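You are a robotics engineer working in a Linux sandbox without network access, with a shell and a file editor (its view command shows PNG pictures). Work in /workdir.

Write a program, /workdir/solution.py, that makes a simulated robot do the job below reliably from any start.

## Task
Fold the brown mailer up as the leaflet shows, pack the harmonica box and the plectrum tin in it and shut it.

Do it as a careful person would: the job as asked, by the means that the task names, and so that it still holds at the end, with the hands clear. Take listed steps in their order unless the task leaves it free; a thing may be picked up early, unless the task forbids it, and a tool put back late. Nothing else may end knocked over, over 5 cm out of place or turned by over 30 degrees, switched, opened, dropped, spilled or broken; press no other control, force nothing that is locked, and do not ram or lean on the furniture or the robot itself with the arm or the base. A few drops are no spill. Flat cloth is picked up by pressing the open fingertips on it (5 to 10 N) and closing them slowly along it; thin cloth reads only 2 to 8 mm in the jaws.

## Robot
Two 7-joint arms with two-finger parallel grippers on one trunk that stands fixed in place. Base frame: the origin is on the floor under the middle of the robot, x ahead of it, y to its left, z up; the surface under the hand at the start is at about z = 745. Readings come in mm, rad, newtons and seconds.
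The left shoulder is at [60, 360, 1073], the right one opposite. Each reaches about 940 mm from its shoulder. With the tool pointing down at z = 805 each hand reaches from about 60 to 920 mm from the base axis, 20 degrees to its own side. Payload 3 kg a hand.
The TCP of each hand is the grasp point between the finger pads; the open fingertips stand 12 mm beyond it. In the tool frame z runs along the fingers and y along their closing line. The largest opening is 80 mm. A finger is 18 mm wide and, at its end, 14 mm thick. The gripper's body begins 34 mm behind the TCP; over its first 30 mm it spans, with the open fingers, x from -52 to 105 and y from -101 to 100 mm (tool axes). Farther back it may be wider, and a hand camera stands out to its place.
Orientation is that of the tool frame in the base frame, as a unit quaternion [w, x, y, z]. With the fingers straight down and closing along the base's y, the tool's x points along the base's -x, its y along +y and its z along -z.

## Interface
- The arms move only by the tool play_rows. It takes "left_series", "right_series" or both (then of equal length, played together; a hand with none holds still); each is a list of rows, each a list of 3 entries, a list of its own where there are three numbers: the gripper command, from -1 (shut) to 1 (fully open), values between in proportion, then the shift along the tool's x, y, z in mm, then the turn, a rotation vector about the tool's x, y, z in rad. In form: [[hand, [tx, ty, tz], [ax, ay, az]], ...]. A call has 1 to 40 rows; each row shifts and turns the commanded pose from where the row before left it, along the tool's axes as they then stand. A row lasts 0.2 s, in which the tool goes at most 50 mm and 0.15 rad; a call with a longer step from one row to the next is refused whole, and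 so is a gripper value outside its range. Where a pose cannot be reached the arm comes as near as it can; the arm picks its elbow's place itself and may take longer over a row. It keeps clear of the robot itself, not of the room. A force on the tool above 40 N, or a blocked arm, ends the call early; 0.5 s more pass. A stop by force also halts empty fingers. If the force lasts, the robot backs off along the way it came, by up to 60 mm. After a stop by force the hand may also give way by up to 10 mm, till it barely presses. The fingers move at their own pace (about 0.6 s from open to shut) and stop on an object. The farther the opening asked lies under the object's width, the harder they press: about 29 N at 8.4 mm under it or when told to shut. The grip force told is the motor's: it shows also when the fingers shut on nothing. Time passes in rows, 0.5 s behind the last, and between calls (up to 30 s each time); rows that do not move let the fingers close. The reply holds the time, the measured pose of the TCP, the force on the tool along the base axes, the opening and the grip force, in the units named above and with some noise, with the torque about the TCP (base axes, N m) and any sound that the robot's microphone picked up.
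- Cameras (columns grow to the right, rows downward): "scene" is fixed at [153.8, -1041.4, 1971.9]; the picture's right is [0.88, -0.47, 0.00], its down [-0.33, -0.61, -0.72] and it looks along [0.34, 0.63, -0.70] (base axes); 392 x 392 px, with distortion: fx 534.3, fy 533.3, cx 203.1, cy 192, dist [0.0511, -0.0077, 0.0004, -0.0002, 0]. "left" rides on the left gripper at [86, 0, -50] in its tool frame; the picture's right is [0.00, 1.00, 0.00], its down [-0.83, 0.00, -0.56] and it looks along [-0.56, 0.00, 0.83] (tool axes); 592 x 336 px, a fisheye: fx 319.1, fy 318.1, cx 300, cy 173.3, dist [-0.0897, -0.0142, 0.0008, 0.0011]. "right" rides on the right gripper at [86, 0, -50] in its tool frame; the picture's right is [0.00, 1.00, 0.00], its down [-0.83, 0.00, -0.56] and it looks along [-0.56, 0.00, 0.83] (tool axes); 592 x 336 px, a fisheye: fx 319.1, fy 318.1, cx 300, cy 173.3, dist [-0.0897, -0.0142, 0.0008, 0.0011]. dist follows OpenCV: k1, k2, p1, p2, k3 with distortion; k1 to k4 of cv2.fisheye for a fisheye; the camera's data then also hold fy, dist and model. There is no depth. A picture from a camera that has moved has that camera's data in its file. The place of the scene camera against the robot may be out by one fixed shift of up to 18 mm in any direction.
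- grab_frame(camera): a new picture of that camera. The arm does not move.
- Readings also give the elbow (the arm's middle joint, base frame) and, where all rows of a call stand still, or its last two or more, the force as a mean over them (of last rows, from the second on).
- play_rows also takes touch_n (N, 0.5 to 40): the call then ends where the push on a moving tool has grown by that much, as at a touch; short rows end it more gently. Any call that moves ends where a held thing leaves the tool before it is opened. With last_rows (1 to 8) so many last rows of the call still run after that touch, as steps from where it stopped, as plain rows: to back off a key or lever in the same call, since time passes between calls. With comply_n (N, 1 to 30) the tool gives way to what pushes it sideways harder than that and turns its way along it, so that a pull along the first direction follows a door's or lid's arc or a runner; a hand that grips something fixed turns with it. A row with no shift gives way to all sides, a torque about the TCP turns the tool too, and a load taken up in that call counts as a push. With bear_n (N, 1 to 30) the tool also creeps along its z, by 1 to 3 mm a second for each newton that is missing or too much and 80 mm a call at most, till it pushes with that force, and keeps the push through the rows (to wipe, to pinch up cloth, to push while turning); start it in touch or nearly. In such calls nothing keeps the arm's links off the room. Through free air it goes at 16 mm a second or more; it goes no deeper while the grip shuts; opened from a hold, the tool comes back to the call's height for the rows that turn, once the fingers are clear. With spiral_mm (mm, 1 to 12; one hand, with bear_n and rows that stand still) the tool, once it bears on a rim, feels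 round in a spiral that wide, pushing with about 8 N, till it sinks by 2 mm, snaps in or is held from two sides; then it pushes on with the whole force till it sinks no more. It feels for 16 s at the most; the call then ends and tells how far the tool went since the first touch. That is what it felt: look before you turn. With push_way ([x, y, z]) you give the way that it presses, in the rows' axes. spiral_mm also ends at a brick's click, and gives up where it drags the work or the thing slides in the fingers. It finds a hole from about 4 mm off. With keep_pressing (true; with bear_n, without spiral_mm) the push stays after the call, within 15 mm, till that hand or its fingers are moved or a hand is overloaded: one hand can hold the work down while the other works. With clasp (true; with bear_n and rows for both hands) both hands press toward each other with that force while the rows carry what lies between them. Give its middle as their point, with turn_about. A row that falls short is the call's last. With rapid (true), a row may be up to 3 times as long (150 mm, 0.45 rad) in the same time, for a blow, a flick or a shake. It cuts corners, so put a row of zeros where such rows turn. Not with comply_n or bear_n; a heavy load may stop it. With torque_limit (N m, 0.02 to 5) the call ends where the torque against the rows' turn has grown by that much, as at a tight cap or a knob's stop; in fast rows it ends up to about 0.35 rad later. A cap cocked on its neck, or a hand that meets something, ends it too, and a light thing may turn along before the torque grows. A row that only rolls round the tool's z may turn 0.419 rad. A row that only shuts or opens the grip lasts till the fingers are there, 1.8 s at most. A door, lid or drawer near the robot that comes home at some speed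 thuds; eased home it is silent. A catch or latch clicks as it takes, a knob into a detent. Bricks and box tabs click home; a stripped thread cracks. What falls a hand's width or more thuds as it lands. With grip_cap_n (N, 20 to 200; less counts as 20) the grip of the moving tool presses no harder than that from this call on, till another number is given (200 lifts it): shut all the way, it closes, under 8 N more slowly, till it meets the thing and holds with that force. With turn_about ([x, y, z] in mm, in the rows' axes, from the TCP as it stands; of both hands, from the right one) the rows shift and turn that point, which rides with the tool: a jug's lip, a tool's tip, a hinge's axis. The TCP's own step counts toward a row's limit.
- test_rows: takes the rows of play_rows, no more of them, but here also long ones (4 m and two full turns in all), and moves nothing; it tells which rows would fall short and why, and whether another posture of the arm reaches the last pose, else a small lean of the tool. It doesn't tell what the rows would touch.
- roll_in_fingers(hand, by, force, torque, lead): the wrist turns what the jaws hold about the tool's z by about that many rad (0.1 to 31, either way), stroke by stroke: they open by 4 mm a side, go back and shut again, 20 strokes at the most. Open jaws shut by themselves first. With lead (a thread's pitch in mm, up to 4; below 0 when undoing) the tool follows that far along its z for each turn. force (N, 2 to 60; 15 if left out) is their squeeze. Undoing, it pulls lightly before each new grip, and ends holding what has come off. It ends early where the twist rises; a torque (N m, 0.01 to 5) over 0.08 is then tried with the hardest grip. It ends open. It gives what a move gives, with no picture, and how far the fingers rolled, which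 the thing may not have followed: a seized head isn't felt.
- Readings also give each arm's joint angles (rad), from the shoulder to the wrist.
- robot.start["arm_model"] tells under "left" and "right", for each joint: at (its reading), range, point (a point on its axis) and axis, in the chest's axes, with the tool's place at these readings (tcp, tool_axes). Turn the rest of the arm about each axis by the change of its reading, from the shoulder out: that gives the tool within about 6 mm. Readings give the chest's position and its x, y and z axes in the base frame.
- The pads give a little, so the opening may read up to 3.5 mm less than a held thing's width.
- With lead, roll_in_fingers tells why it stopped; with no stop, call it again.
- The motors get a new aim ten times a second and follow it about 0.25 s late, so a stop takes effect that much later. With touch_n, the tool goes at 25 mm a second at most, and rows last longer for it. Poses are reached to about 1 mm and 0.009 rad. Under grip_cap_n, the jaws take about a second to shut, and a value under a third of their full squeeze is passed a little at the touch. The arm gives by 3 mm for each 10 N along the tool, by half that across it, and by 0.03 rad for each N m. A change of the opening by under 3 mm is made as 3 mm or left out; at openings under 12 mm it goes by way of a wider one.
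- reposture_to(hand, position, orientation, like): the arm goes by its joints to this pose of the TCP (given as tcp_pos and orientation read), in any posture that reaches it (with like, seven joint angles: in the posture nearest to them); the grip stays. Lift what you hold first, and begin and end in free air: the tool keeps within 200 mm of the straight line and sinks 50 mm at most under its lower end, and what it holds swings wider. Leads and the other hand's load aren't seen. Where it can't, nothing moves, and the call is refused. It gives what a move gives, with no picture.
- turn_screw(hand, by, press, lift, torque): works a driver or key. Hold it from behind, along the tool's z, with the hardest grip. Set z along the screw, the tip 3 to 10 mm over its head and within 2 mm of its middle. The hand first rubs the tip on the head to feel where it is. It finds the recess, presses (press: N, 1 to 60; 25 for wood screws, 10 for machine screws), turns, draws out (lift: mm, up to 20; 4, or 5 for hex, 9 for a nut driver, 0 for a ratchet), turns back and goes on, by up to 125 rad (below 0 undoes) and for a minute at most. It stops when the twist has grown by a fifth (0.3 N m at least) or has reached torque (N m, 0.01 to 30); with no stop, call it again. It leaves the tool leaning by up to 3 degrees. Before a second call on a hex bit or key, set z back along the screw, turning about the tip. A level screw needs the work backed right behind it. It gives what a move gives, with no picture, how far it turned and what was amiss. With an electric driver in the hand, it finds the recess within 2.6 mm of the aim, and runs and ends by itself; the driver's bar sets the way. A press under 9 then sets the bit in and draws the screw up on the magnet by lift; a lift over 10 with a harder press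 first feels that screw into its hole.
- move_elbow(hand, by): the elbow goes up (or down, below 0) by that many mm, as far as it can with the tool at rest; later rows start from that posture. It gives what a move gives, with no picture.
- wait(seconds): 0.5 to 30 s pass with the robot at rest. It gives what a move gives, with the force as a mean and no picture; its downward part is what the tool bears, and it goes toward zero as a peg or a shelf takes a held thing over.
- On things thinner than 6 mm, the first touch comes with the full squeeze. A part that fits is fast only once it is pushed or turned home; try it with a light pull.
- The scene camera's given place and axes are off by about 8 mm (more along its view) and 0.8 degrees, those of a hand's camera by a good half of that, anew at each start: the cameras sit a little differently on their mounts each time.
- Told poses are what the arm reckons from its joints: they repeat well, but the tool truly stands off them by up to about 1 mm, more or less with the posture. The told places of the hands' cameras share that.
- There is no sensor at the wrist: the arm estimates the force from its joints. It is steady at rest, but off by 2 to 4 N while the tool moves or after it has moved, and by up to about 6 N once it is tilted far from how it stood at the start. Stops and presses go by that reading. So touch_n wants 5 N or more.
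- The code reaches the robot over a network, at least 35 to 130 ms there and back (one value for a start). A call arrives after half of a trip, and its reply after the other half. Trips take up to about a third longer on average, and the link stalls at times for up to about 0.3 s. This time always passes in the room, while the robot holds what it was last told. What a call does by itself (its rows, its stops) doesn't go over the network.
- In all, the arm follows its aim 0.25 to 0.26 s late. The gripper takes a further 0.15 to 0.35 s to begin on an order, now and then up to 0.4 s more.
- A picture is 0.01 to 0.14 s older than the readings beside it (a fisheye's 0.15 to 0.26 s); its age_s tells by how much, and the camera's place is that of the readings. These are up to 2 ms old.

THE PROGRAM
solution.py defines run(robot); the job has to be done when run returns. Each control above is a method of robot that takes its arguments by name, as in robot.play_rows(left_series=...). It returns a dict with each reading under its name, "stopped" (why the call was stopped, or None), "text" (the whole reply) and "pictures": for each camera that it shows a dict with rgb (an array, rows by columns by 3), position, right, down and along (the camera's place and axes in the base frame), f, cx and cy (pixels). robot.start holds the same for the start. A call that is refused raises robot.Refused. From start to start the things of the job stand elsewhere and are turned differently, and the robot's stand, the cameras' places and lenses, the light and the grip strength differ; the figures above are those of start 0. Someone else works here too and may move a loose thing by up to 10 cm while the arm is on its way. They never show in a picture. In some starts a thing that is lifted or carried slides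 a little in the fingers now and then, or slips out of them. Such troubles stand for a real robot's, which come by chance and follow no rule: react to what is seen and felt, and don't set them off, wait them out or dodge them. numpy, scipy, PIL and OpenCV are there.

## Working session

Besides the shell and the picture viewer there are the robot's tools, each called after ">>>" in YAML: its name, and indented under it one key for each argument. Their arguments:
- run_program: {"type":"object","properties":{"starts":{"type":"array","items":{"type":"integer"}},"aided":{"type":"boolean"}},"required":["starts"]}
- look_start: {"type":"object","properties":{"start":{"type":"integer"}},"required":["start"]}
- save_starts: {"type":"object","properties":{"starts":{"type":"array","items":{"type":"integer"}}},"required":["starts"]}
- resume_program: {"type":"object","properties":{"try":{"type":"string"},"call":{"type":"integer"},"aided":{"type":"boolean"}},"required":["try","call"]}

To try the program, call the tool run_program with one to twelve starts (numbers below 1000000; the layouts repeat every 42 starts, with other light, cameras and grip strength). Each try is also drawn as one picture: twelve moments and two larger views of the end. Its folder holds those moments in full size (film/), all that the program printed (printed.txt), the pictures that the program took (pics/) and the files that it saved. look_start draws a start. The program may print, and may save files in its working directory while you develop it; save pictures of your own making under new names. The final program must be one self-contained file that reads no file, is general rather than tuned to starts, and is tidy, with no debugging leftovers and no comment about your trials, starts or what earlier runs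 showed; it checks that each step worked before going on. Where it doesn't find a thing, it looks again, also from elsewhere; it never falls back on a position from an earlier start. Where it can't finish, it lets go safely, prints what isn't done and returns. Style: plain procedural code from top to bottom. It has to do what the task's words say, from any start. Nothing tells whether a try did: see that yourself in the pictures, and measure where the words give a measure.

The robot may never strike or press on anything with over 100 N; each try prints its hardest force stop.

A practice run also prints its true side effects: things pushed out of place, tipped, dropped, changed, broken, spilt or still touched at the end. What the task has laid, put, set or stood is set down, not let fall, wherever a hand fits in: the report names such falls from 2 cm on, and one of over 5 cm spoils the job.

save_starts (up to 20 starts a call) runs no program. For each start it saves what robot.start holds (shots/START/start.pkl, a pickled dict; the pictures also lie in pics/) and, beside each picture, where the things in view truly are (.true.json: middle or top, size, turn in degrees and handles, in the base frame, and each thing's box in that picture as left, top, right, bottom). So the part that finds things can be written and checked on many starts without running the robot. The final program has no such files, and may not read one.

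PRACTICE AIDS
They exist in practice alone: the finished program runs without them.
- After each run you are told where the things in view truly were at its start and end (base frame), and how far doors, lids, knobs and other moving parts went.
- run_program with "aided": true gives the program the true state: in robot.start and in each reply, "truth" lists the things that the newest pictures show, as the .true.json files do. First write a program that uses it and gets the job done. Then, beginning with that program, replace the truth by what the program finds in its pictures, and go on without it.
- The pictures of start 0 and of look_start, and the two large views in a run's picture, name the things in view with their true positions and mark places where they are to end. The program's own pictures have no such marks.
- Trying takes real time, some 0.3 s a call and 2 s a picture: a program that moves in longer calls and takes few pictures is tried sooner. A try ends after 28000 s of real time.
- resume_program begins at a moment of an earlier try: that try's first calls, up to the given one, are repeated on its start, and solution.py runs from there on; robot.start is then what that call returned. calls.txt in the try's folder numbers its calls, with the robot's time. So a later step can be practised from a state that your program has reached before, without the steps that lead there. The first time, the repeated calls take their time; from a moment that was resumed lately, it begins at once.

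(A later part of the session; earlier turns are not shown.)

```bash
cd /workdir; cat p/4_fold.py
```

```text
# ---------------------------------------------------------------- watching and holding the mailer

def near(panel):
    """The name of a panel on the worker's side."""
    return worker() + " " + panel


def angle_of(panel):
    return S.mailer.get(panel, 0)


def lid_angle():
    """How far the lid leans forward from upright."""
    return angle_of("back") + angle_of("lid") - 90


def look(changed=None):
    """Look at the mailer with the worker, and with the holder if it is free, and take up its frame."""
    views = []
    for place, azimuth in (((190, -30, 250), -30), ((150, -90, 330), -65), ((230, 60, 320), 0)):
        if S.holding:
            move(at(place, aim(azimuth), jaw=80), rest=2)
            settle(worker())
            views.append(shoot(worker()))
        else:
            views += shoot_both(place, aim(azimuth))
        if track(views, changed or {}):
            set_frame(S.mailer["x"], S.mailer["y"], S.mailer["yaw"])
            return
    raise RuntimeError("the mailer does not look as it should")


def back_off():
    """After a move was cut short, take the worker, and a holder that has no hold, up and away."""
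    for hand, outward in ((worker(), 1), (holder(), -1))[:1 if S.holding else 2]:
        S.aimed[hand] = measured(hand)
        for point in (by(hand, jaw=max(S.jaw[hand], 30)), by(hand, (15 * outward, 0, 40), speed=40),
                      by(hand, (60 * outward, 0, 110), speed=100)):
            move_hand(hand, point, rest=2, may_stop=True)


def fold(step, panel, expected, least, also=()):
    """Do a step until a look shows that it has folded a panel by the least angle."""
    for _ in range(3):
        try:
            step()
        except RuntimeError as trouble:
            print("Trouble with the %s: %s" % (panel, trouble))
            back_off()
        S.mailer[panel] = expected
        look({panel: sorted((0, expected + np.copysign(25, expected))), **dict(also)})
        if abs(angle_of(panel)) >= least:
            return
    raise RuntimeError("the %s does not stay folded" % panel)


def hold_flap():
    """Press the holder's side of the blank on the table."""
    axes = aim(180, 15)
    stand_by(holder())
    move(hold=[at((-200, 0, 110), axes, jaw=70), at((-195, 0, 40), axes), at((-195, 0, 10), axes, speed=120)], rest=2)
    bear_down(15)
    S.holding = True


def lift_off_flap():
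    move([by(worker(), (0, 0, 12), speed=40), by(worker(), (0, 0, 90), speed=120), at((280, 0, 150), DOWN)])


# ---------------------------------------------------------------- front and back wall

def peg(angle, x=54, lift=0, speed=None):
    """Waypoint with a finger under the tuck flap's side, where it holds lid and back wall at an angle."""
    c, s = cos_sin(angle)
    below = np.interp(angle, [15, 90, 120, 170], [9, 10, 10, 2])
    axes = aim(-90, 0, np.interp(angle, [115, 165], [-62, -15]))
    return at((x, 56.5 + 203 * c + below * s, 1.5 + 203 * s - below * c + lift), axes, (0, -40, 12), 80, speed)


def start_back_wall():
    """Tip the blank over the table's edge to get a finger under the lid, and crease the back wall."""
    lay_out()
    x = 30 if S.mailer["y"] > 40 else -30
    move([at((220, 200, 160), DOWN), peg(14, 110, 30), peg(14, 100)],
         [at((x, -100, 70), DOWN, jaw=10), at((x, -108, 8), DOWN), at((x, -108, -9), DOWN, speed=30)], rest=1)
    move(peg(14, speed=60))
    axes = aim(-90, -5)
    move(hold=[at((x, -108, 8), DOWN, speed=40), at((x, -100, 35), DOWN),
               at((-15, -15, 35), axes, jaw=80), at((-15, -15, 10), axes, speed=120)], rest=2)
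    bear_down(15)
    move([peg(angle, speed=120) for angle in (30, 45, 60, 75)]
         + [peg(50), peg(30), peg(18), peg(18, 100), peg(18, 150, 40)])
    way, axes = S.place["x"] - S.mailer["x"], aim(-90, -3)
    move(hold=[by(holder(), (0, 0, 13), speed=50), at((0, 36, 9), axes, speed=120)], rest=1)
    move(hold=at((0, 38, 3.4), axes, speed=15))
    for _ in range(3):
        if move(hold=at((0, 50 + way, 3.4), axes, speed=60), may_stop=True):
            break
    move(hold=[at((0, 46 + way, 3.4), axes, speed=40), at((0, 40 + way, 20), axes, speed=60), at((-60, 10 + way, 110), DOWN)])
    x, y = placed(S.mailer, (0, way))
    S.mailer.update(x=x, y=y)
    set_frame(x, y, S.yaw)


def on_front(angle, x, jaw, reach=50, lift=0, lean=0, facing=None, speed=None):
    """Waypoint with the jaws astride the front wall at an angle, `reach` from its crease."""
    c, s = cos_sin(angle)
    axes = rx(90 - (facing or angle)) @ aim(0 if x > 0 else 180, lean)
    return at((x, -56.5 - reach * c, 1.5 + reach * s + lift), axes, TCP, jaw, speed)


def fold_front_wall():
    """Rock the blank onto its lid, which lifts the front wall into the jaws, and bend that past upright."""
    if S.holding:
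        S.holding = False
        move(hold=[by(holder(), (0, 0, 12), speed=40), by(holder(), (0, 0, 90), speed=120)])
    stand_by(holder())
    stand_by(worker(), ELBOW_IN)
    c, s = cos_sin(angle_of("back"))
    edge, axes = np.array([40, 56.5 - 163 * c, 1.5 + 163 * s]), rx(32) @ aim(0)
    move([at((220, -40, 190), aim(-30)), at((130, -100, 170), aim(0, 0, 20)), at(edge - 70 * axes[:, 2], axes, TCP, 60)],
         [at((-40, 100, 70), DOWN, jaw=80), at((-40, 98, 45 * s / c + 14), DOWN), at((-40, 102, 4.5), DOWN, speed=40)])
    move(at(edge, axes, TCP, speed=80))
    move(by(worker(), jaw=18), rest=3)
    move(hold=[at((-40, 102, 70), DOWN, speed=120), at((-220, 40, 140), DOWN)])
    move(by(worker(), jaw=0), rest=4)
    if not 1.5 < opening(worker()) < 6:
        raise RuntimeError("the front wall is not in the jaws")
    move([on_front(62, 40, 0, lift=6), on_front(75, 40, 0, lift=3), on_front(90, 40, 0, lift=3)], speed=80, rest=1)
    move([on_front(angle, 40, 0, lift=3) for angle in (105, 115, 125)], speed=100, rest=1)
    move([on_front(angle, 40, 0, lift=2) for angle in (105, 85, 64)], speed=150)
    hold_flap()
    free_card(40)
    move([on_front(64, 40, 40, 110, speed=100), at((200, -60, 170), aim(-30))])


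def fold_back_wall():
    """Swing the lid far over, so that the back wall stays nearly upright."""
    start = angle_of("back") - 7
    stand_by(worker())
    move([at((260, 100, 200), DOWN), peg(start, 120, 30), peg(start, 100), peg(start, speed=60)])
    move([peg(angle) for angle in (35, 50, 65, 80, 95, 110, 125, 140) if angle > start], speed=150, rest=2)
    move([peg(angle) for angle in (125, 110, 95, 80, 65, 60)] + [peg(60, 170)])


# ---------------------------------------------------------------- ears

HAND_CORNERS = np.array([(x, side * y, z) for side in (-1, 1) for x, y, z in (
    (9, 53, 12), (-9, 53, 12), (22, 100, -34), (-22, 100, -34), (29, 100, -48), (-29, 100, -48), (105, 22, -40))])

# An ear's angle, how far from its wall's crease the finger meets it, and the hand's azimuth, pitch and roll.
BACK_EAR_PATH = ((0, 24, 0, 30, -17), (15, 22, -15, 30, -20), (30, 20, -30, 28, -27), (45, 17, -45, 22, -30),
                 (60, 15, -60, 20, -31), (75, 15, -68, 16, -34), (90, 15, -76, 10, -38), (105, 15, -85, 4, -41),
                 (120, 15, -94, 0, -43), (135, 14, -105, 0, -43), (155, 14, -115, 0, -43), (176, 15, -122, 0, -43))
FRONT_EAR_PATH = ((0, 24, -135, 0, -32), (15, 22, -135, -4, -30), (30, 20, -130, -8, -30), (45, 17, -120, -14, -30),
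                  (60, 15, -110, -12, -30), (75, 15, -105, -10, -30), (90, 15, -105, -10, -30),
                  (105, 15, -105, -10, -30), (120, 15, -105, -10, -25), (135, 14, -105, -10, -20),
                  (150, 14, -105, -10, -18))


def touching(place, normal, axes, finger, gap):
    """Where the TCP is when the tip of one wide open finger lies against a panel, whose normal points away from it."""
    corners = np.array([(x, finger * y, 12) for x in (-8.8, 8.8) for y in (40, 40 + FINGER)]) @ axes.T
    ahead = corners @ normal
    contact = np.average(corners, 0, np.exp((ahead - ahead.max()) / 2))
    return place - contact + normal * (contact @ normal - ahead.max() - 1.5 - gap)


def on_ear(end, wall, entry, out=38, gap=0, speed=None):
    """Waypoint with a finger on the outer face of the back (end=1) or front (end=-1) wall's ear."""
    ear, height, *orientation = entry
    c, s = cos_sin(wall + 8 * cos_sin(ear)[0])
    up, inward = np.array([0, end * c, s]), np.array([0, -end * s, c])
    c, s = cos_sin(ear)
    along, normal, axes = [c, 0, 0] + s * inward, c * inward - [s, 0, 0], aim(*orientation)
    tcp = touching([85, end * 56.5, 1.5] + height * up + out * along, normal, axes, -1, gap)
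    lowest = (HAND_CORNERS @ axes.T + tcp)[:, 2].min()
    return at(tcp + up * max(0, 10 - lowest) / up[2], axes, TCP, 80, speed)


def sweep_ear(end, wall, path, approach):
    """Push an ear round until it nearly lies on its wall; it springs back to about a right angle."""
    stand_by(worker(), ELBOW_IN)
    move([approach, on_ear(end, wall, path[0], 105, 10), on_ear(end, wall, path[0], 70, 10),
          on_ear(end, wall, path[0], gap=10, speed=80)])
    move([on_ear(end, wall, entry) for entry in path], speed=90, rest=1)
    move([on_ear(end, wall, entry, gap=2) for entry in path[-2:3:-1]]
         + [on_ear(end, wall, path[4], gap=12), at((220, end * 20, 130), aim(-90, 0, -20))], speed=120)


def fold_back_ear():
    sweep_ear(1, 67, BACK_EAR_PATH, at((300, 80, 150), aim(-45, 15)))


def fold_front_ear():
    sweep_ear(-1, np.clip(angle_of("front"), 50, 68), FRONT_EAR_PATH, at((250, -45, 110), aim(-120, 0, -25)))


# ---------------------------------------------------------------- side walls

def front_hold(angle, jaw=0, reach=30, lift=0.5, **options):
    return on_front(angle, -63.5, jaw, reach, lift, lean=12, **options)


def close_on_front():
    move(hold=by(holder(), jaw=0), rest=4)
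    if not 1.5 < opening(holder()) < 6:
        raise RuntimeError("the front wall is not in the holder's jaws")
    S.holding = True


def hold_leaning_front():
    """Take the front wall so deep that the holder's body also comes down on the ears beside it."""
    stand_by(holder(), ELBOW_OUT)
    move(hold=[at((-160, -30, 170), aim(-135, 10)), front_hold(72, 70, 50, 70, facing=82),
               front_hold(72, 70, 50, -2, facing=82, speed=80), front_hold(82, 24, 50, speed=60),
               front_hold(82, 10, 38, speed=60)], rest=1)
    move(hold=front_hold(82, 10, speed=10), rest=1)
    close_on_front()


def hold_upright_front():
    stand_by(holder(), ELBOW_OUT)
    move(hold=[at((-160, -30, 170), aim(-135, 10)), front_hold(90, 36, 38, 70), front_hold(90, 36, 38, speed=80)], rest=1)
    close_on_front()


def let_go_of_front():
    free_card(30)
    move([by(worker(), (8, 0, 70), speed=120), at((160, -30, 170), aim(-45, 10)), at((260, 0, 170), DOWN)])


def straighten_walls():
    """Raise the back wall by the lid and turn the front wall upright; the holder's body then keeps the back ear down."""
    stand_by(worker())
    move([at((260, 100, 200), DOWN), peg(45, 150), peg(45)] + [peg(angle, speed=120) for angle in (60, 80, 92)], rest=1)
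    move(hold=[front_hold(92, speed=30), front_hold(92, facing=94.5, speed=15)], rest=1)
    move([peg(80), peg(60), peg(60, 170), at((260, 0, 180), DOWN)])


def under_wall(angle, reach=116, speed=None):
    """Waypoint with the shut fingers under the side wall's flap, which stands at an angle."""
    c, s = cos_sin(angle)
    below = 1.5 + 14 * max(0, cos_sin(60 - angle)[1])
    return at((88 + reach * c + below * s, -4, 1.5 + reach * s - below * c), aim(-90, 9, -30), (0, FINGER, 12), 0, speed)


def raise_side_wall():
    """Tilt the mailer by its front wall to get the worker under the flap, and push that upright."""
    stand_by(worker(), ELBOW_OUT)
    level = by(holder(), speed=40)
    pivot = S.origin + S.axes @ [-88 * S.side, 0, 0]
    tilt = S.axes @ ry(-15 * S.side) @ S.axes.T
    tilted = dict(level, tcp=pivot + tilt @ (level["tcp"] - pivot), axes=tilt @ level["axes"])
    move([under_wall(25, 190), under_wall(19, 145)], tilted, rest=1)
    move(under_wall(19, speed=60))
    move(hold=level, rest=1)
    move([under_wall(angle) for angle in (30, 45, 60, 75)] + [under_wall(90, 105)], speed=100, rest=1)


def over_wall(angle, reach, lean, jaw=46):
    """Waypoint with the leading finger on the inner wall, which is bent by an angle over the upright outer one."""
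    (c, s), (top_c, top_s) = cos_sin(angle), cos_sin(min(0.85 * angle, 90))
    axes, normal = aim(-90, np.interp(angle, [75, 130], [9, 2]), -lean), np.array([c, 0, s])
    edges = np.array([(0, jaw / 2, 12), (0, jaw / 2 + FINGER, 12)])
    clear = edges @ axes.T @ normal
    contact = np.average(edges, 0, np.exp((clear.min() - clear) / 1.5))
    place = [88 - 6.5 * top_s - reach * s, np.interp(angle, [75, 130], [-4, 3]), 65 + 6.5 * top_c + reach * c]
    return at(place + normal * (1.5 + contact @ axes.T @ normal - clear.min()), axes, contact, jaw)


def astride_wall(x, z, jaw, lean=0, speed=None):
    return at((x, 3, z), aim(-90, 1, lean), jaw=jaw, speed=speed)


def roll_inner_wall():
    """Bend the inner wall over and down into the box, until the jaws have both walls between them.

    Stroked from its root outward, it bends at the outer of the two creases first, which lays the wall's top flat.
    """
    move([over_wall(0, 33, 30, jaw) for jaw in (12, 24, 36, 46)], speed=60)
    move([over_wall(*entry) for entry in ((15, 28, 30), (30, 26, 28), (45, 26, 26), (60, 28, 24), (75, 30, 22),
                                          (90, 33, 20), (105, 37, 16), (120, 41, 10), (135, 46, 4, 42))], speed=60, rest=1)
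    for z, jaw in ((30, 34), (28, 26), (27, 18)):
        move(astride_wall(91 - jaw / 2, z, jaw), speed=30, rest=2)
    if opening(worker()) > 25:
        raise RuntimeError("the inner wall is jammed")


def press_wall(*stages):
    """Go through heights and openings astride the side wall. Below 22 mm the palm presses on its top."""
    for z, jaw in stages:
        move(astride_wall(84.8, z, jaw), speed=8 if z < 22 else 40, rest=3, may_stop=True)


def latch_inner_wall():
    """Pinch the walls together and press on their top, until both tabs click into the floor.

    Leaning, the jaws get the tabs past the floor. Pinched and pressed, the tabs find their slots.
    """
    S.clicks = 0
    for _ in range(3):
        move([astride_wall(84, 27, 28, 8), astride_wall(86, 26, 32, 15)], speed=60, may_stop=True)
        move(astride_wall(90, 25, 0, 15), speed=15, rest=4, may_stop=True)
        if opening(worker()) > 20:
            continue
        press_wall((23, 7), (11, 7), (23, 14.5), (16, 14.5))
        if S.clicks < 2:
            press_wall((16, 0), (11, 0), (23, 14.5))
        press_wall((12, 14.5))
        if S.clicks >= 2:
            break
    press_wall((24, 30))
    move([astride_wall(84.8, 100, 30, speed=100), at((220, 0, 150), DOWN)])
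    if S.clicks < 2:
        raise RuntimeError("the tabs of the %s do not click home" % near("inner wall"))


def fold_side_wall():
    raise_side_wall()
    roll_inner_wall()
    if S.side > 0:
        move(hold=front_hold(91, facing=92, speed=15), rest=1)      # leaning in, the front wall would be in the way
    latch_inner_wall()
    S.mailer.update({near(panel): 90 for panel in ("outer", "top", "inner", "front ear", "back ear")}, front=90, back=88)
    look()


# ---------------------------------------------------------------- the lid's flaps

def fold_wing():
    """Push a wing of the upright lid round and pinch it flat; it springs back to a right angle."""
    axes, lid, height = aim(0, 70), 55, 102

    def pushing(angle, out, gap=0):
        c, s = cos_sin(angle)
        x, y, _ = touching(np.array([77 + out * c, lid - out * s, 0]), np.array([-s, -c, 0]), axes, 1, gap)
        return at((x, y, height + 4), axes, TCP, 80)

    def pinching(y, jaw, x=55, speed=None):
        return at((x, y, height), axes, jaw=jaw, speed=speed)

    stand_by(worker())
    move([at((240, 60, 170), aim(-30, 35)), pushing(0, 100, 22), pushing(0, 36, 22)])
    move([pushing(*entry) for entry in ((0, 36), (20, 38), (40, 40), (60, 40), (80, 40), (100, 40), (115, 38), (130, 33))],
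         speed=90, rest=1)
    move([pinching(62, 60), pinching(57, 40), pinching(54, 20)], speed=20, rest=2)
    move(pinching(53.5, 0), rest=4)
    move(pinching(53.5, 60), rest=3)
    move([pinching(60, 80, 110, 80), pinching(40, 80, 200)])


def hold_top():
    """Press on the top of the holder's side wall, with the hand lying low beside the box."""
    axes, edge = aim(0, -70), (-8.8, 0, 12)
    stand_by(holder())
    move(hold=[at((-220, -10, 150), ry(-35) @ aim(-45)), at((-190, -10, 120), axes, edge, 60),
               at((-86.5, -10, 88), axes, edge), at((-86.5, -10, 73.5), axes, edge, speed=60)], rest=2)
    bear_down(18)
    S.holding = True


def lift_off_top():
    move([by(worker(), (0, 0, 12), speed=40), by(worker(), (25, 0, 35), speed=80),
          at((220, -10, 150), ry(35) @ aim(-135)), at((260, -10, 170), DOWN)])


def fold_tuck():
    """Pull the lid far back by its tuck flap, held upright, which creases the flap and leaves the box wide open."""
    def holding(lean, jaw=None, lift=0, speed=None):
        c, s = cos_sin(lean)
        return at((0, np.interp(lean, [-3, 30], [57, 61]) + 109.5 * s, 101 + 109.5 * c + lift), aim(0), TCP, jaw, speed)

    start = -3 if abs(lid_angle()) < 12 else -lid_angle()
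    move([at((200, 40, 290), aim(0, 20)), holding(start, 60, 60), holding(start, speed=100)], rest=1)
    move(by(worker(), jaw=0), rest=4)
    if not 1.5 < opening(worker()) < 6:
        raise RuntimeError("the tuck flap is not in the jaws")
    move([holding(lean) for lean in (10, 25, 40, 55, 70, 85, 100, 108) if lean > start], speed=110, rest=1)
    move([holding(lean) for lean in (95, 80, 65, 55)], speed=130, rest=1)
    free_card(40)
    move([holding(55, lift=60), at((170, 60, 250), aim(-15))])
    S.mailer["tuck"] = 54
```

```bash
cd /workdir; cat x/shim.py; cat rc; cat lg
```

```text
# ================================================================ DEV SHIM
import pickle, re, base64, zlib, traceback, time
np.set_printoptions(suppress=True, precision=1, linewidth=200)
D = SimpleNamespace(T={}, calls=0, views=[], old={}, states={}, rec=[], depth=0, fresh=set())
def print(*a):
    with open('log.txt', 'a') as f: f.write(' '.join(str(x) for x in a) + '\n')
LONG = {'front': 'front wall', 'back': 'back wall', 'lid': 'lid', 'tuck': 'tuck flap'}
SHORT = {'front': 'F', 'back': 'B', 'lid': 'L', 'tuck': 'T'}
for _s in HANDS:
    for _a, _b, _c in (('front ear', 'front ear', 'fe'), ('back ear', 'back ear', 'be'), ('wing', 'lid wing', 'w'), ('outer', 'outer wall', 'o'), ('top', 'wall top', 't'), ('inner', 'inner wall', 'i')):
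        LONG[_s + ' ' + _a] = _s + ' ' + _b; SHORT[_s + ' ' + _a] = _s[0] + _c
def d_truth(r):
    for t in r.get('truth') or []: D.T[t['name'].replace('brown mailer ', '')] = t
    D.fresh = {t['name'].replace('brown mailer ', '') for t in r.get('truth') or []} or D.fresh
def d_state(name='brown mailer'):
    if name not in D.T: return None
    t = D.T[name]; s = dict(x=t['centre'][0], y=t['centre'][1], yaw=t['yaw'])
    if name == 'brown mailer':
        s.update({k: D.T[v]['now'] for k, v in LONG.items() if v in D.T}, tip=t['tilt'] if t['tilt'] > 8 else 0)
        if s['tip']: s['x'], s['y'] = placed(s, (0, -56.5 * (1 - cos_sin(s['tip'])[0])))
    return s
def d_diff(s, t, per=360):
    if s is None or t is None: return 'None'
    e = rz(t['yaw'])[:2, :2].T @ [s['x'] - t['x'], s['y'] - t['y']]
    return '%.1f,%.1f,%.1f' % (*e, wrap(s['yaw'] - t['yaw'], per))
def d_status(tag):
    s = '%d %.0fs %s%s' % (D.calls, S.reading['time_s'], '  ' * D.depth, tag)
    for h in HANDS:
        F = S.axes.T @ S.reading[h + '_wrist_force']; e = S.axes.T @ (measured(h)['tcp'] - S.aimed[h]['tcp']); w = opening(h); bits = ''
        if np.linalg.norm(F) > 6: bits += ' F%d,%d,%d' % tuple(np.round(F))
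        if np.linalg.norm(e) > 3: bits += ' e%d,%d,%d' % tuple(np.round(e))
        if abs(w - S.jaw[h]) > 1.5: bits += ' w%.1f' % w
        if bits: s += ' |' + h[0] + bits
    t = d_state()
    if t:
        ch = ['%s=%.0f' % (SHORT[k], t[k]) for k in SHORT if k in t and abs(t[k] - D.old.get(k, 0)) > 2.5]
        for k in SHORT:
            if k in t and abs(t[k] - D.old.get(k, 0)) > 2.5: D.old[k] = t[k]
        if ch: s += ' > ' + ' '.join(ch)
        m = D.T['brown mailer']; c = S.axes.T @ (np.array(m['centre']) - S.origin) - [0, 0, 1]; dy = wrap(m['yaw'] - S.yaw)
        if hasattr(S, 'place') and (np.abs(c).max() > 2.5 or abs(dy) > 1.5 or m['tilt'] > 2): s += ' M%d,%d,%d y%d t%d' % (*np.round(c), dy, m['tilt'])
    return s
class DRobot:
    def __init__(s, robot): s.r = robot; s.start = robot.start; s.Refused = robot.Refused; d_truth(robot.start)
    def __getattr__(s, name):
        def call(**k):
            D.calls += 1; r = getattr(s.r, name)(**k); d_truth(r)
            if name != 'grab_frame':
                extra = [re.sub(r'out of reach, approached as far as the arm can|the arm would|\(1 is at the shoulder.*?\)|\(the readings are.*', '', l)[:110] for l in r['text'].split('\n') if l and not l.startswith(('left_', 'right_', 'chest', 'time_s', 'left joints', 'right joints', 'stops so far'))]
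                if extra: print('   !! call', D.calls, extra)
            return r
        return call
def d_wrap(name, after=None, quiet=False):
    f = globals()[name]
    def g(*a, **k):
        D.depth += not quiet
        try: out = f(*a, **k)
        finally: D.depth -= not quiet
        if after: out = after(out, *a, **k)
        if not quiet: print(d_status(name + ('-' if S.side < 0 else '') + (' ' + a[0][:4] if a and isinstance(a[0], str) else '')))
        return out
    globals()[name] = g
def d_shot(view, hand):
    D.views.append(dict(call=D.calls, hand=hand, pic={k: v for k, v in view.items() if k not in ('chroma', 'masks')}, truth=dict(D.T), fresh=set(D.fresh), belief=dict(getattr(S, 'mailer', {})), items=dict(S.items), mount=dict(S.mount), green=dict(S.green), side=S.side))
    return view
def d_track(ok, views, changed):
    t = d_state(); D.views[-1]['changed'] = changed; D.views[-1]['n'] = len(views)
    if t:
        off = ['%s %.0f/%.0f' % (SHORT.get(k, k), S.mailer.get(k, 0), t[k]) for k in list(SHORT) + ['tip'] if k in t and (k in changed or abs(S.mailer.get(k, 0) - t[k]) > 7) and (k == 'tip' or LONG[k] in D.fresh)]
        print('      seen', 'ok' if ok else 'LOST', '%.2f' % D.missed, d_diff(S.mailer, t), '; '.join(off))
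        if USE_TRUTH:
            if not ok or max(abs(float(v)) for v in d_diff(S.mailer, t).split(',')) > 3.5: S.mailer.update(x=t['x'], y=t['y'], yaw=t['yaw'])
            S.mailer.update({k: v for k, v in t.items() if k in LONG and LONG[k] in D.fresh and abs(S.mailer.get(k, 0) - v) > 7}); return True
    else: print('      seen', ok, '%.2f' % D.missed, {SHORT.get(k, k): round(v) for k, v in S.mailer.items() if k in changed or k in ('x', 'y', 'yaw')})
    return ok
def d_item(s, name, views, z=0):
    if len(views) == 1 or s is None: print('      item', name[:4], d_diff(s, d_state(name), 180), 'true', D.T.get(name, {}).get('centre'), D.T.get(name, {}).get('tilt'))
    return s
def d_blank(s, views):
    print('      blank', s and np.round(list(s.values())), d_diff(s, d_state())); return s
def d_move(ok, *a, **k):
    if VERBOSE and any(f.name in VERBOSE for f in traceback.extract_stack()[-5:]): print(d_status('.'))
    D.rec.append(dict(call=D.calls, T=dict(D.T), r={k: v for k, v in S.reading.items() if k.startswith(('left', 'right', 'time'))}))
    return ok
def d_tab(tag):
    h = worker(); m = D.T['brown mailer']; Q = rz(m['yaw']); p = measured(h); tip = Q.T @ (p['tcp'] + 12 * p['axes'][:, 2] - [*m['centre'][:2], 745])
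    o, t, i = [D.T[h + ' ' + k]['now'] for k in ('outer wall', 'wall top', 'inner wall')]
    A = np.radians([o, o + t, o + t + i]); L = np.array([63.5, 6.5, 64.2])
    print('   %d %-12s' % (D.calls, tag), 'z %.1f Fz %.0f' % (tip[2], S.reading[h + '_wrist_force'][2]), 'w', opening(h), 'gf %.0f' % S.reading[h + '_gripper_force'], 'o %.0f t %.0f i %.0f tab %.1f,%.1f' % (o, t, i, 88 + L @ np.cos(A), 1.5 + L @ np.sin(A)), 'B %.0f' % D.T['back wall']['now'])
_press_wall = press_wall
def press_wall(*stages):
    for st in stages:
        _press_wall(st)
        if D.T and st[0] < 22: d_tab(str(st))
def d_survey(out):
    print('      edge %.0f place' % S.edge, [int(v) for v in S.place.values()], d_diff(S.mailer, d_state())); return out
def d_push(out, start, end, corners):
    print('      push to', np.round(list(end.values())), corners); return out
def d_fit(out, *a):
    D.missed = out[1]; return out
d_wrap('fit', d_fit, True); d_wrap('shoot', d_shot, True); d_wrap('track', d_track, True); d_wrap('find_item', d_item, True); d_wrap('find_blank', d_blank, True); d_wrap('move', d_move, True)
_move = move
def move(work=None, hold=None, speed=200, rest=0, **k):
    if isinstance(work, list) and not hold and traceback.extract_stack()[-2].name in VERBOSE and len(work) > 5:
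        return all([_move(work[i:i + 2], None, speed, 0, **k) for i in range(0, len(work), 2)])
    return _move(work, hold, speed, rest, **k)
d_wrap('survey', d_survey); d_wrap('push_blank', d_push, True)
for _n in ('pick park carry start_back_wall fold_front_wall fold_back_wall fold_back_ear fold_front_ear hold_flap hold_leaning_front hold_upright_front straighten_walls '
           'raise_side_wall roll_inner_wall latch_inner_wall fold_wing hold_top fold_tuck shut_lid back_off seek free_card').split(): d_wrap(_n)
def run(robot):
    begin(DRobot(robot)); first = 0
    if RESUME:
        st = pickle.loads(zlib.decompress(base64.b64decode(RESUME))); first = st.pop('step'); D.calls = st.pop('calls'); D.T = {**st.pop('T'), **D.T}; vars(S).update(st)
    try:
        for i, (step, what) in enumerate(STEPS):
            if i < first: continue
            D.states[i] = dict({k: v for k, v in vars(S).items() if k not in ('robot', 'reading')}, step=i, calls=D.calls, T=dict(D.T)); D.states[i] = pickle.loads(pickle.dumps(D.states[i]))
            if i >= LAST: break
            print('#### step', i, step.__name__, 'from call', D.calls); globals()[step.__name__]()
        else:
            print('DONE')
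            if D.T: S.robot.grab_frame(camera='scene'); D.old = {}; print(d_status('end'), [np.round(S.axes.T @ (np.array(D.T[k]['centre']) - S.origin)) for k in SIZES if k in D.T])
    except (RuntimeError, robot.Refused) as trouble:
        print(d_status('FAILED %s' % trouble)); print(' < '.join('%s:%d' % (f.name, f.lineno) for f in traceback.extract_tb(trouble.__traceback__)[::-1] if f.name != 'g'))
    except Exception:
        print('CRASH', traceback.format_exc())
    finally:
        pickle.dump(D.views, open('views.pkl', 'wb')); pickle.dump(D.states, open('states.pkl', 'wb')); pickle.dump(D.rec, open('rec.pkl', 'wb'))
def d_adopt(call, frame=None, jaw=None):
    D.calls = call; S.aimed = {h: measured(h) for h in HANDS}; S.jaw = {h: opening(h) for h in HANDS}; S.jaw.update(jaw or {})
    S.robot.grab_frame(camera='scene'); S.mailer = d_state(); set_frame(*(frame or (S.mailer['x'], S.mailer['y'], S.mailer['yaw'])))
    for k in SIZES: S.items[k] = d_state(k) or S.items[k]
def d_rel(tag, panel='front wall', h='right'):
    S.robot.grab_frame(camera=h); m = measured(h); t = D.T[panel]
    print(d_status(tag), 'w%.1f' % opening(h), m['axes'].T @ (np.array(t['centre']) - m['tcp']), t['now'])
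#!/usr/bin/env python3
"""rc RUN_startS from to [ref call]: per-move record in the mailer frame of the reference call"""
import sys,pickle,glob,numpy as np
from scipy.spatial.transform import Rotation as Rot
np.set_printoptions(suppress=True,precision=1,linewidth=220)
d=glob.glob('/workdir/runs/*%s'%sys.argv[1])[-1]; rec=pickle.load(open(d+'/rec.pkl','rb')); a,b=map(int,sys.argv[2:4]); J='j' in sys.argv
SH={'front wall':'F','back wall':'B','lid':'L','tuck flap':'T'}
for s in ('left','right'):
    for n,c in (('front ear','fe'),('back ear','be'),('lid wing','w'),('outer wall','o'),('wall top','t'),('inner wall','i')): SH[s+' '+n]=s[0]+c
m=[e for e in rec if e['call']<=a][-1]['T']['brown mailer']; Q=Rot.from_euler('z',m['yaw'],degrees=True).as_matrix(); O=np.array([*m['centre'][:2],745]); old={}
print('frame',O,m['yaw'])
for e in rec:
    ang={SH[k]:v['now'] for k,v in e['T'].items() if k in SH}
    if a<=e['call']<=b:
        r=e['r']; s='%d %.0fs'%(e['call'],r['time_s'])
        for h in ('left','right'):
            R=Rot.from_quat(np.roll(r[h+'_orientation'],-1)).as_matrix(); tip=Q.T@(np.array(r[h+'_tcp_pos'])+12*R[:,2]-O); F=Q.T@r[h+'_wrist_force']
            s+=' %s(%d,%d,%d)w%.0f'%(h[0],*np.round(tip),r[h+'_grip_width'])+(' F%d,%d,%d'%tuple(np.round(F)) if np.linalg.norm(F)>6 else '')
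            if J: s+=str(np.array(r[h+'_joint angles']))
        m=e['T']['brown mailer']; c=Q.T@(np.array(m['centre'])-O)
        s+=' M%d,%d,%d y%d t%d '%(*np.round(c),m['yaw'],m['tilt'])+' '.join('%s=%.0f'%(k,v) for k,v in ang.items() if abs(v-old.get(k,0))>2)
        print(s)
    if e['call']>=a: old.update({k:v for k,v in ang.items() if abs(v-old.get(k,0))>2})
#!/usr/bin/env python3
import sys,glob,re
a=sys.argv[1:]
ds=sorted(glob.glob('/workdir/runs/*'))
if a and not a[0].isdigit(): sel=[d for d in ds if a[0] in d]
else:
    last=ds[-1].split('/')[-1][:3]
    sel=[d for d in ds if d.split('/')[-1].startswith(last)]
    if a: sel=[d for d in sel if d.endswith('start'+a[0])]
for d in sel:
    print('==',d)
    try: print(open(d+'/log.txt').read())
    except Exception as e: print(e)
    try: print(''.join(open(d+'/printed.txt').readlines()[-8:]))
    except Exception: pass
```

```bash
cd /workdir; cat p/5_pack.py
```

```text
# ---------------------------------------------------------------- packing and shutting

def work_on_side_of(name):
    """Make the hand on an item's side the worker."""
    if local(S.items[name]["x"], S.items[name]["y"])[0] < 0:
        S.side = -S.side
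        hold_top()
        lift_off_top()


def look_inside(name):
    """Where an item lies in the box, as X, Y and its turn against the X axis, or None."""
    for place, axes in (((45, 0, 200), aim(0, -12)), ((-20, -30, 210), aim(-35, -15)), ((110, 10, 180), aim(10))):
        move(at(place, axes, jaw=80), rest=2)
        state = find_item(name, [shoot(worker())], 3)
        if state:
            S.items[name] = state
            x, y = local(state["x"], state["y"])
            return (x, y, wrap((state["yaw"] - S.yaw) * S.side, 180)) if abs(x) < 80 and abs(y) < 55 else None
    return None


def put_in(name, grip_height, way_down):
    """Fetch an item and let it go low in the box, until a look shows it there."""
    for _ in range(4):
        work_on_side_of(name)
        spot = parking_spot(name, zones(S.mailer), S.side) if cramped(name) else None
        move(at((200, 60, 230), aim(-40)))
        if spot:
            park(name, spot)
        pick(name, grip_height)
        azimuth = wrap((S.items[name]["yaw"] - S.yaw) * S.side + 80, 180) - 80
        if carry([by(worker(), (0, 0, 40)), at((210, 20, 60), aim(azimuth / 2)), at((190, 0, 95), aim(0)),
                  at((0, 0, 95), aim(0))]) and carry(way_down(), 40):
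            release(5)
            move([at((0, 0, 75), aim(0), speed=80), at((0, 0, 120), aim(0))])
        else:
            move(by(worker(), (0, 0, 60)))
        place = look_inside(name)
        if place:
            return place
    raise RuntimeError("the %s does not get into the box" % name)


def pack_tin():
    """Set the tin in the middle, the only place where the hand fits, and push it to the back wall."""
    place = put_in(TIN, 8, lambda: [at((0, 1, 60), aim(0), speed=100), at((0, 1, 22), aim(0))])
    axes, finger = aim(0, 0, -7), (0, -40 - FINGER, 12)
    for _ in range(3):
        x, y, turn = place
        if y > 23 and abs(turn) < 12:
            return
        x = np.clip(x, -30, 30)
        move([at((x, -35, 75), axes, finger, 80), at((x, -35, 30), axes, finger, speed=100),
              at((x, -35, 17), axes, finger, speed=40)], rest=1)
        move(at((x, 3, 15), axes, finger), speed=40, rest=1)
        move([at((x, -8, 18), axes, finger, speed=60), at((x, -8, 100), axes, finger)])
        place = look_inside(TIN) or place
    raise RuntimeError("the tin leaves no room for the harmonica box")


def pack_harmonica():
    axes = aim(0, 0, -8)
    put_in(HARMONICA, 13, lambda: [at((0, -12, 60), axes, speed=100), at((0, -14, 42), axes), at((0, -16.5, 31.5), axes)])


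def on_lid(lid, tuck, lean, gap=0, speed=None):
    """Waypoint with the front finger on the tuck flap and, once the lid tips forward, the other on the lid."""
    c, s = cos_sin(lid)
    crease, top = np.array([0, 56.5 - 109.5 * s, 65 + 109.5 * c]), np.array([0, c, s])
    c, s = cos_sin(lid + tuck)
    along, outward, axes = np.array([0, -s, c]), np.array([0, c, s]), aim(0, 0, -lean)
    tilt = abs(axes[:, 1] @ outward) * FINGER / 2
    place = crease + 42 * along - axes[:, 1] * FINGER / 2 + outward * (1.5 + gap + tilt)
    jaw = np.interp(lid, [-25, 5], [20, 80]) if lid < 25 else min(80, (2.5 - top @ (place - crease)) / cos_sin(lid + lean)[0])
    return at(place, axes, (0, jaw / 2, 12), jaw, speed)


def shut_lid():
    """Swing the lid over with the tuck flap bent in, so that it slips behind the front wall, and press it home."""
    start = min(lid_angle(), 30) - 4
    stand_by(worker())
    behind = on_lid(start, 52, -5, 14)
    above = dict(behind, tcp=behind["tcp"] + [0, 0, 50])
    move([at((150, 80, 240), aim(-20)), above, behind])
    move([on_lid(*entry) for entry in ((-55, 52, -5), (-40, 58, 3), (-25, 62, 10), (-10, 66, 15), (5, 70, 18),
                                       (18, 76, 15), (30, 84, 10), (40, 94, 0), (48, 105, -8), (54, 112, -12),
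                                       (60, 113, -15), (66, 111, -15)) if entry[0] > start], speed=80, rest=1)
    jaw = S.jaw[worker()]
    reach = (120.5 - jaw * cos_sin(15)[0]) / cos_sin(70)[1]

    def pressing(lid, further=0, speed=25):
        c, s = cos_sin(lid)
        place = (0, 56.5 - (reach + further) * s + 1.5 * c, 65 + (reach + further) * c + 1.5 * s)
        return at(place, aim(0, 0, 15), (0, -jaw / 2, 12), speed=speed)

    move([pressing(68, 3, 30), pressing(75, speed=40), pressing(83), pressing(90), pressing(92)], rest=2)
    move([pressing(88, speed=10), pressing(80, speed=20), by(worker(), (0, -5, 70)), at((200, -10, 200), aim(-30))])
    S.mailer["tuck"] = 88


# ---------------------------------------------------------------- the job

def fold_end_walls():
    lay_out()
    fold(start_back_wall, "back", 22, 10, {"tip": (0, 30)})
    S.mailer["tip"] = 0
    fold(fold_front_wall, "front", 61, 45, {"tip": (0, 30)})
    if not S.holding:
        hold_flap()
    S.mailer["tip"] = 0
    fold(fold_back_wall, "back", 72, 55)


def fold_ears():
    for side in (1, -1):
        if side != S.side:
            S.side = side
            hold_flap()
            lift_off_flap()
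        fold(fold_back_ear, near("back ear"), 85, 35, {"back": (45, 90)})
        fold(fold_front_ear, near("front ear"), 85, 30, {"front": (35, 80)})


def fold_side_walls():
    S.side = 1
    hold_leaning_front()
    lift_off_flap()
    straighten_walls()
    S.mailer.update(front=91, back=84)
    look({"back": (55, 95)})
    fold_side_wall()
    S.side = -1
    hold_upright_front()
    let_go_of_front()
    fold_side_wall()


def fold_lid_flaps():
    fold(fold_wing, near("wing"), 92, 70)
    S.side = 1
    hold_top()
    let_go_of_front()
    fold(fold_wing, near("wing"), 92, 70)
    fold(fold_tuck, "lid", -54, 35)


def shut():
    look({"lid": (-80, 0)})
    fold(shut_lid, "lid", 90, 84, {"lid": (-75, 95), "tuck": (50, 90)})
    S.side = -S.side
    lift_off_top()
    S.holding = False


def let_go():
    """Set down what is carried and take both hands up and clear."""
    put_down()
    S.holding = False
    back_off()


STEPS = ((survey, "finding the things"), (fold_end_walls, "folding the front and back walls up"),
         (fold_ears, "folding the ears in"), (fold_side_walls, "folding the side walls"),
         (fold_lid_flaps, "folding the lid's flaps"), (pack_tin, "packing the plectrum tin"),
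         (pack_harmonica, "packing the harmonica box"), (shut, "shutting the mailer"))


def run(robot):
    begin(robot)
    for done, (step, _) in enumerate(STEPS):
        try:
            step()
        except (RuntimeError, robot.Refused) as trouble:
            print("Stopped: %s. Not done: %s." % (trouble, "; ".join(what for _, what in STEPS[done:])))
            let_go()
            return
    print("The mailer is folded, packed and shut.")
```

```bash
cd /workdir; for d in runs/057_*; do echo == $d; grep -h "front_wall\|front wall\|FAILED\|DONE" $d/log.txt | cut -c1-220; done
```

```text
== runs/057_start420
Trouble with the front: the front wall is not in the jaws
103 212s fold_front_wall |l F-1,-5,15 e1,1,5
244 559s FAILED the right wing does not stay folded M11,-1,11 y0 t7
== runs/057_start421
Trouble with the front: the front wall is not in the jaws
Trouble with the front: the front wall is not in the jaws
93 181s fold_front_wall |l F0,-4,16 e0,0,6
184 403s FAILED the tabs of the right inner wall do not click home |l F-3,1,8 w3.0 > B=67 lbe=82 ro=52 rt=40 ri=70
== runs/057_start424
105 206s fold_front_wall |l F1,-5,18 e0,0,6
DONE
== runs/057_start425
Trouble with the front: the front wall is not in the jaws
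Trouble with the front: the front wall is not in the jaws
88 181s fold_front_wall |l F0,-3,15 e0,0,4
229 526s FAILED the right wing does not stay folded M15,0,14 y0 t9
== runs/057_start426
63 131s fold_front_wall |l F1,-4,16 e0,1,4
200 462s FAILED the mailer does not look as it should M6,42,57 y0 t90
== runs/057_start428
Trouble with the front: the front wall is not in the jaws
Trouble with the front: the front wall is not in the jaws
120 243s fold_front_wall |l F1,-3,18 e0,0,5
271 609s FAILED the right wing does not stay folded M17,0,14 y0 t9
== runs/057_start431
Trouble with the front: the front wall is not in the jaws
Trouble with the front: the front wall is not in the jaws
Trouble with the front: the front wall is not in the jaws
119 258s FAILED the front does not stay folded M1,6,25 y0 t25
== runs/057_start448
111 226s fold_front_wall |l F-1,-5,19 e0,0,5
DONE
== runs/057_start459
77 156s fold_front_wall |l F-1,-4,14 e0,0,6
168 380s FAILED the tabs of the right inner wall do not click home |l w2.7 > B=64 ro=52 rt=39 ri=70
== runs/057_start461
Trouble with the front: the front wall is not in the jaws
Trouble with the front: the front wall is not in the jaws
Trouble with the front: the front wall is not in the jaws
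91 182s FAILED the front does not stay folded M-1,6,24 y0 t25
```

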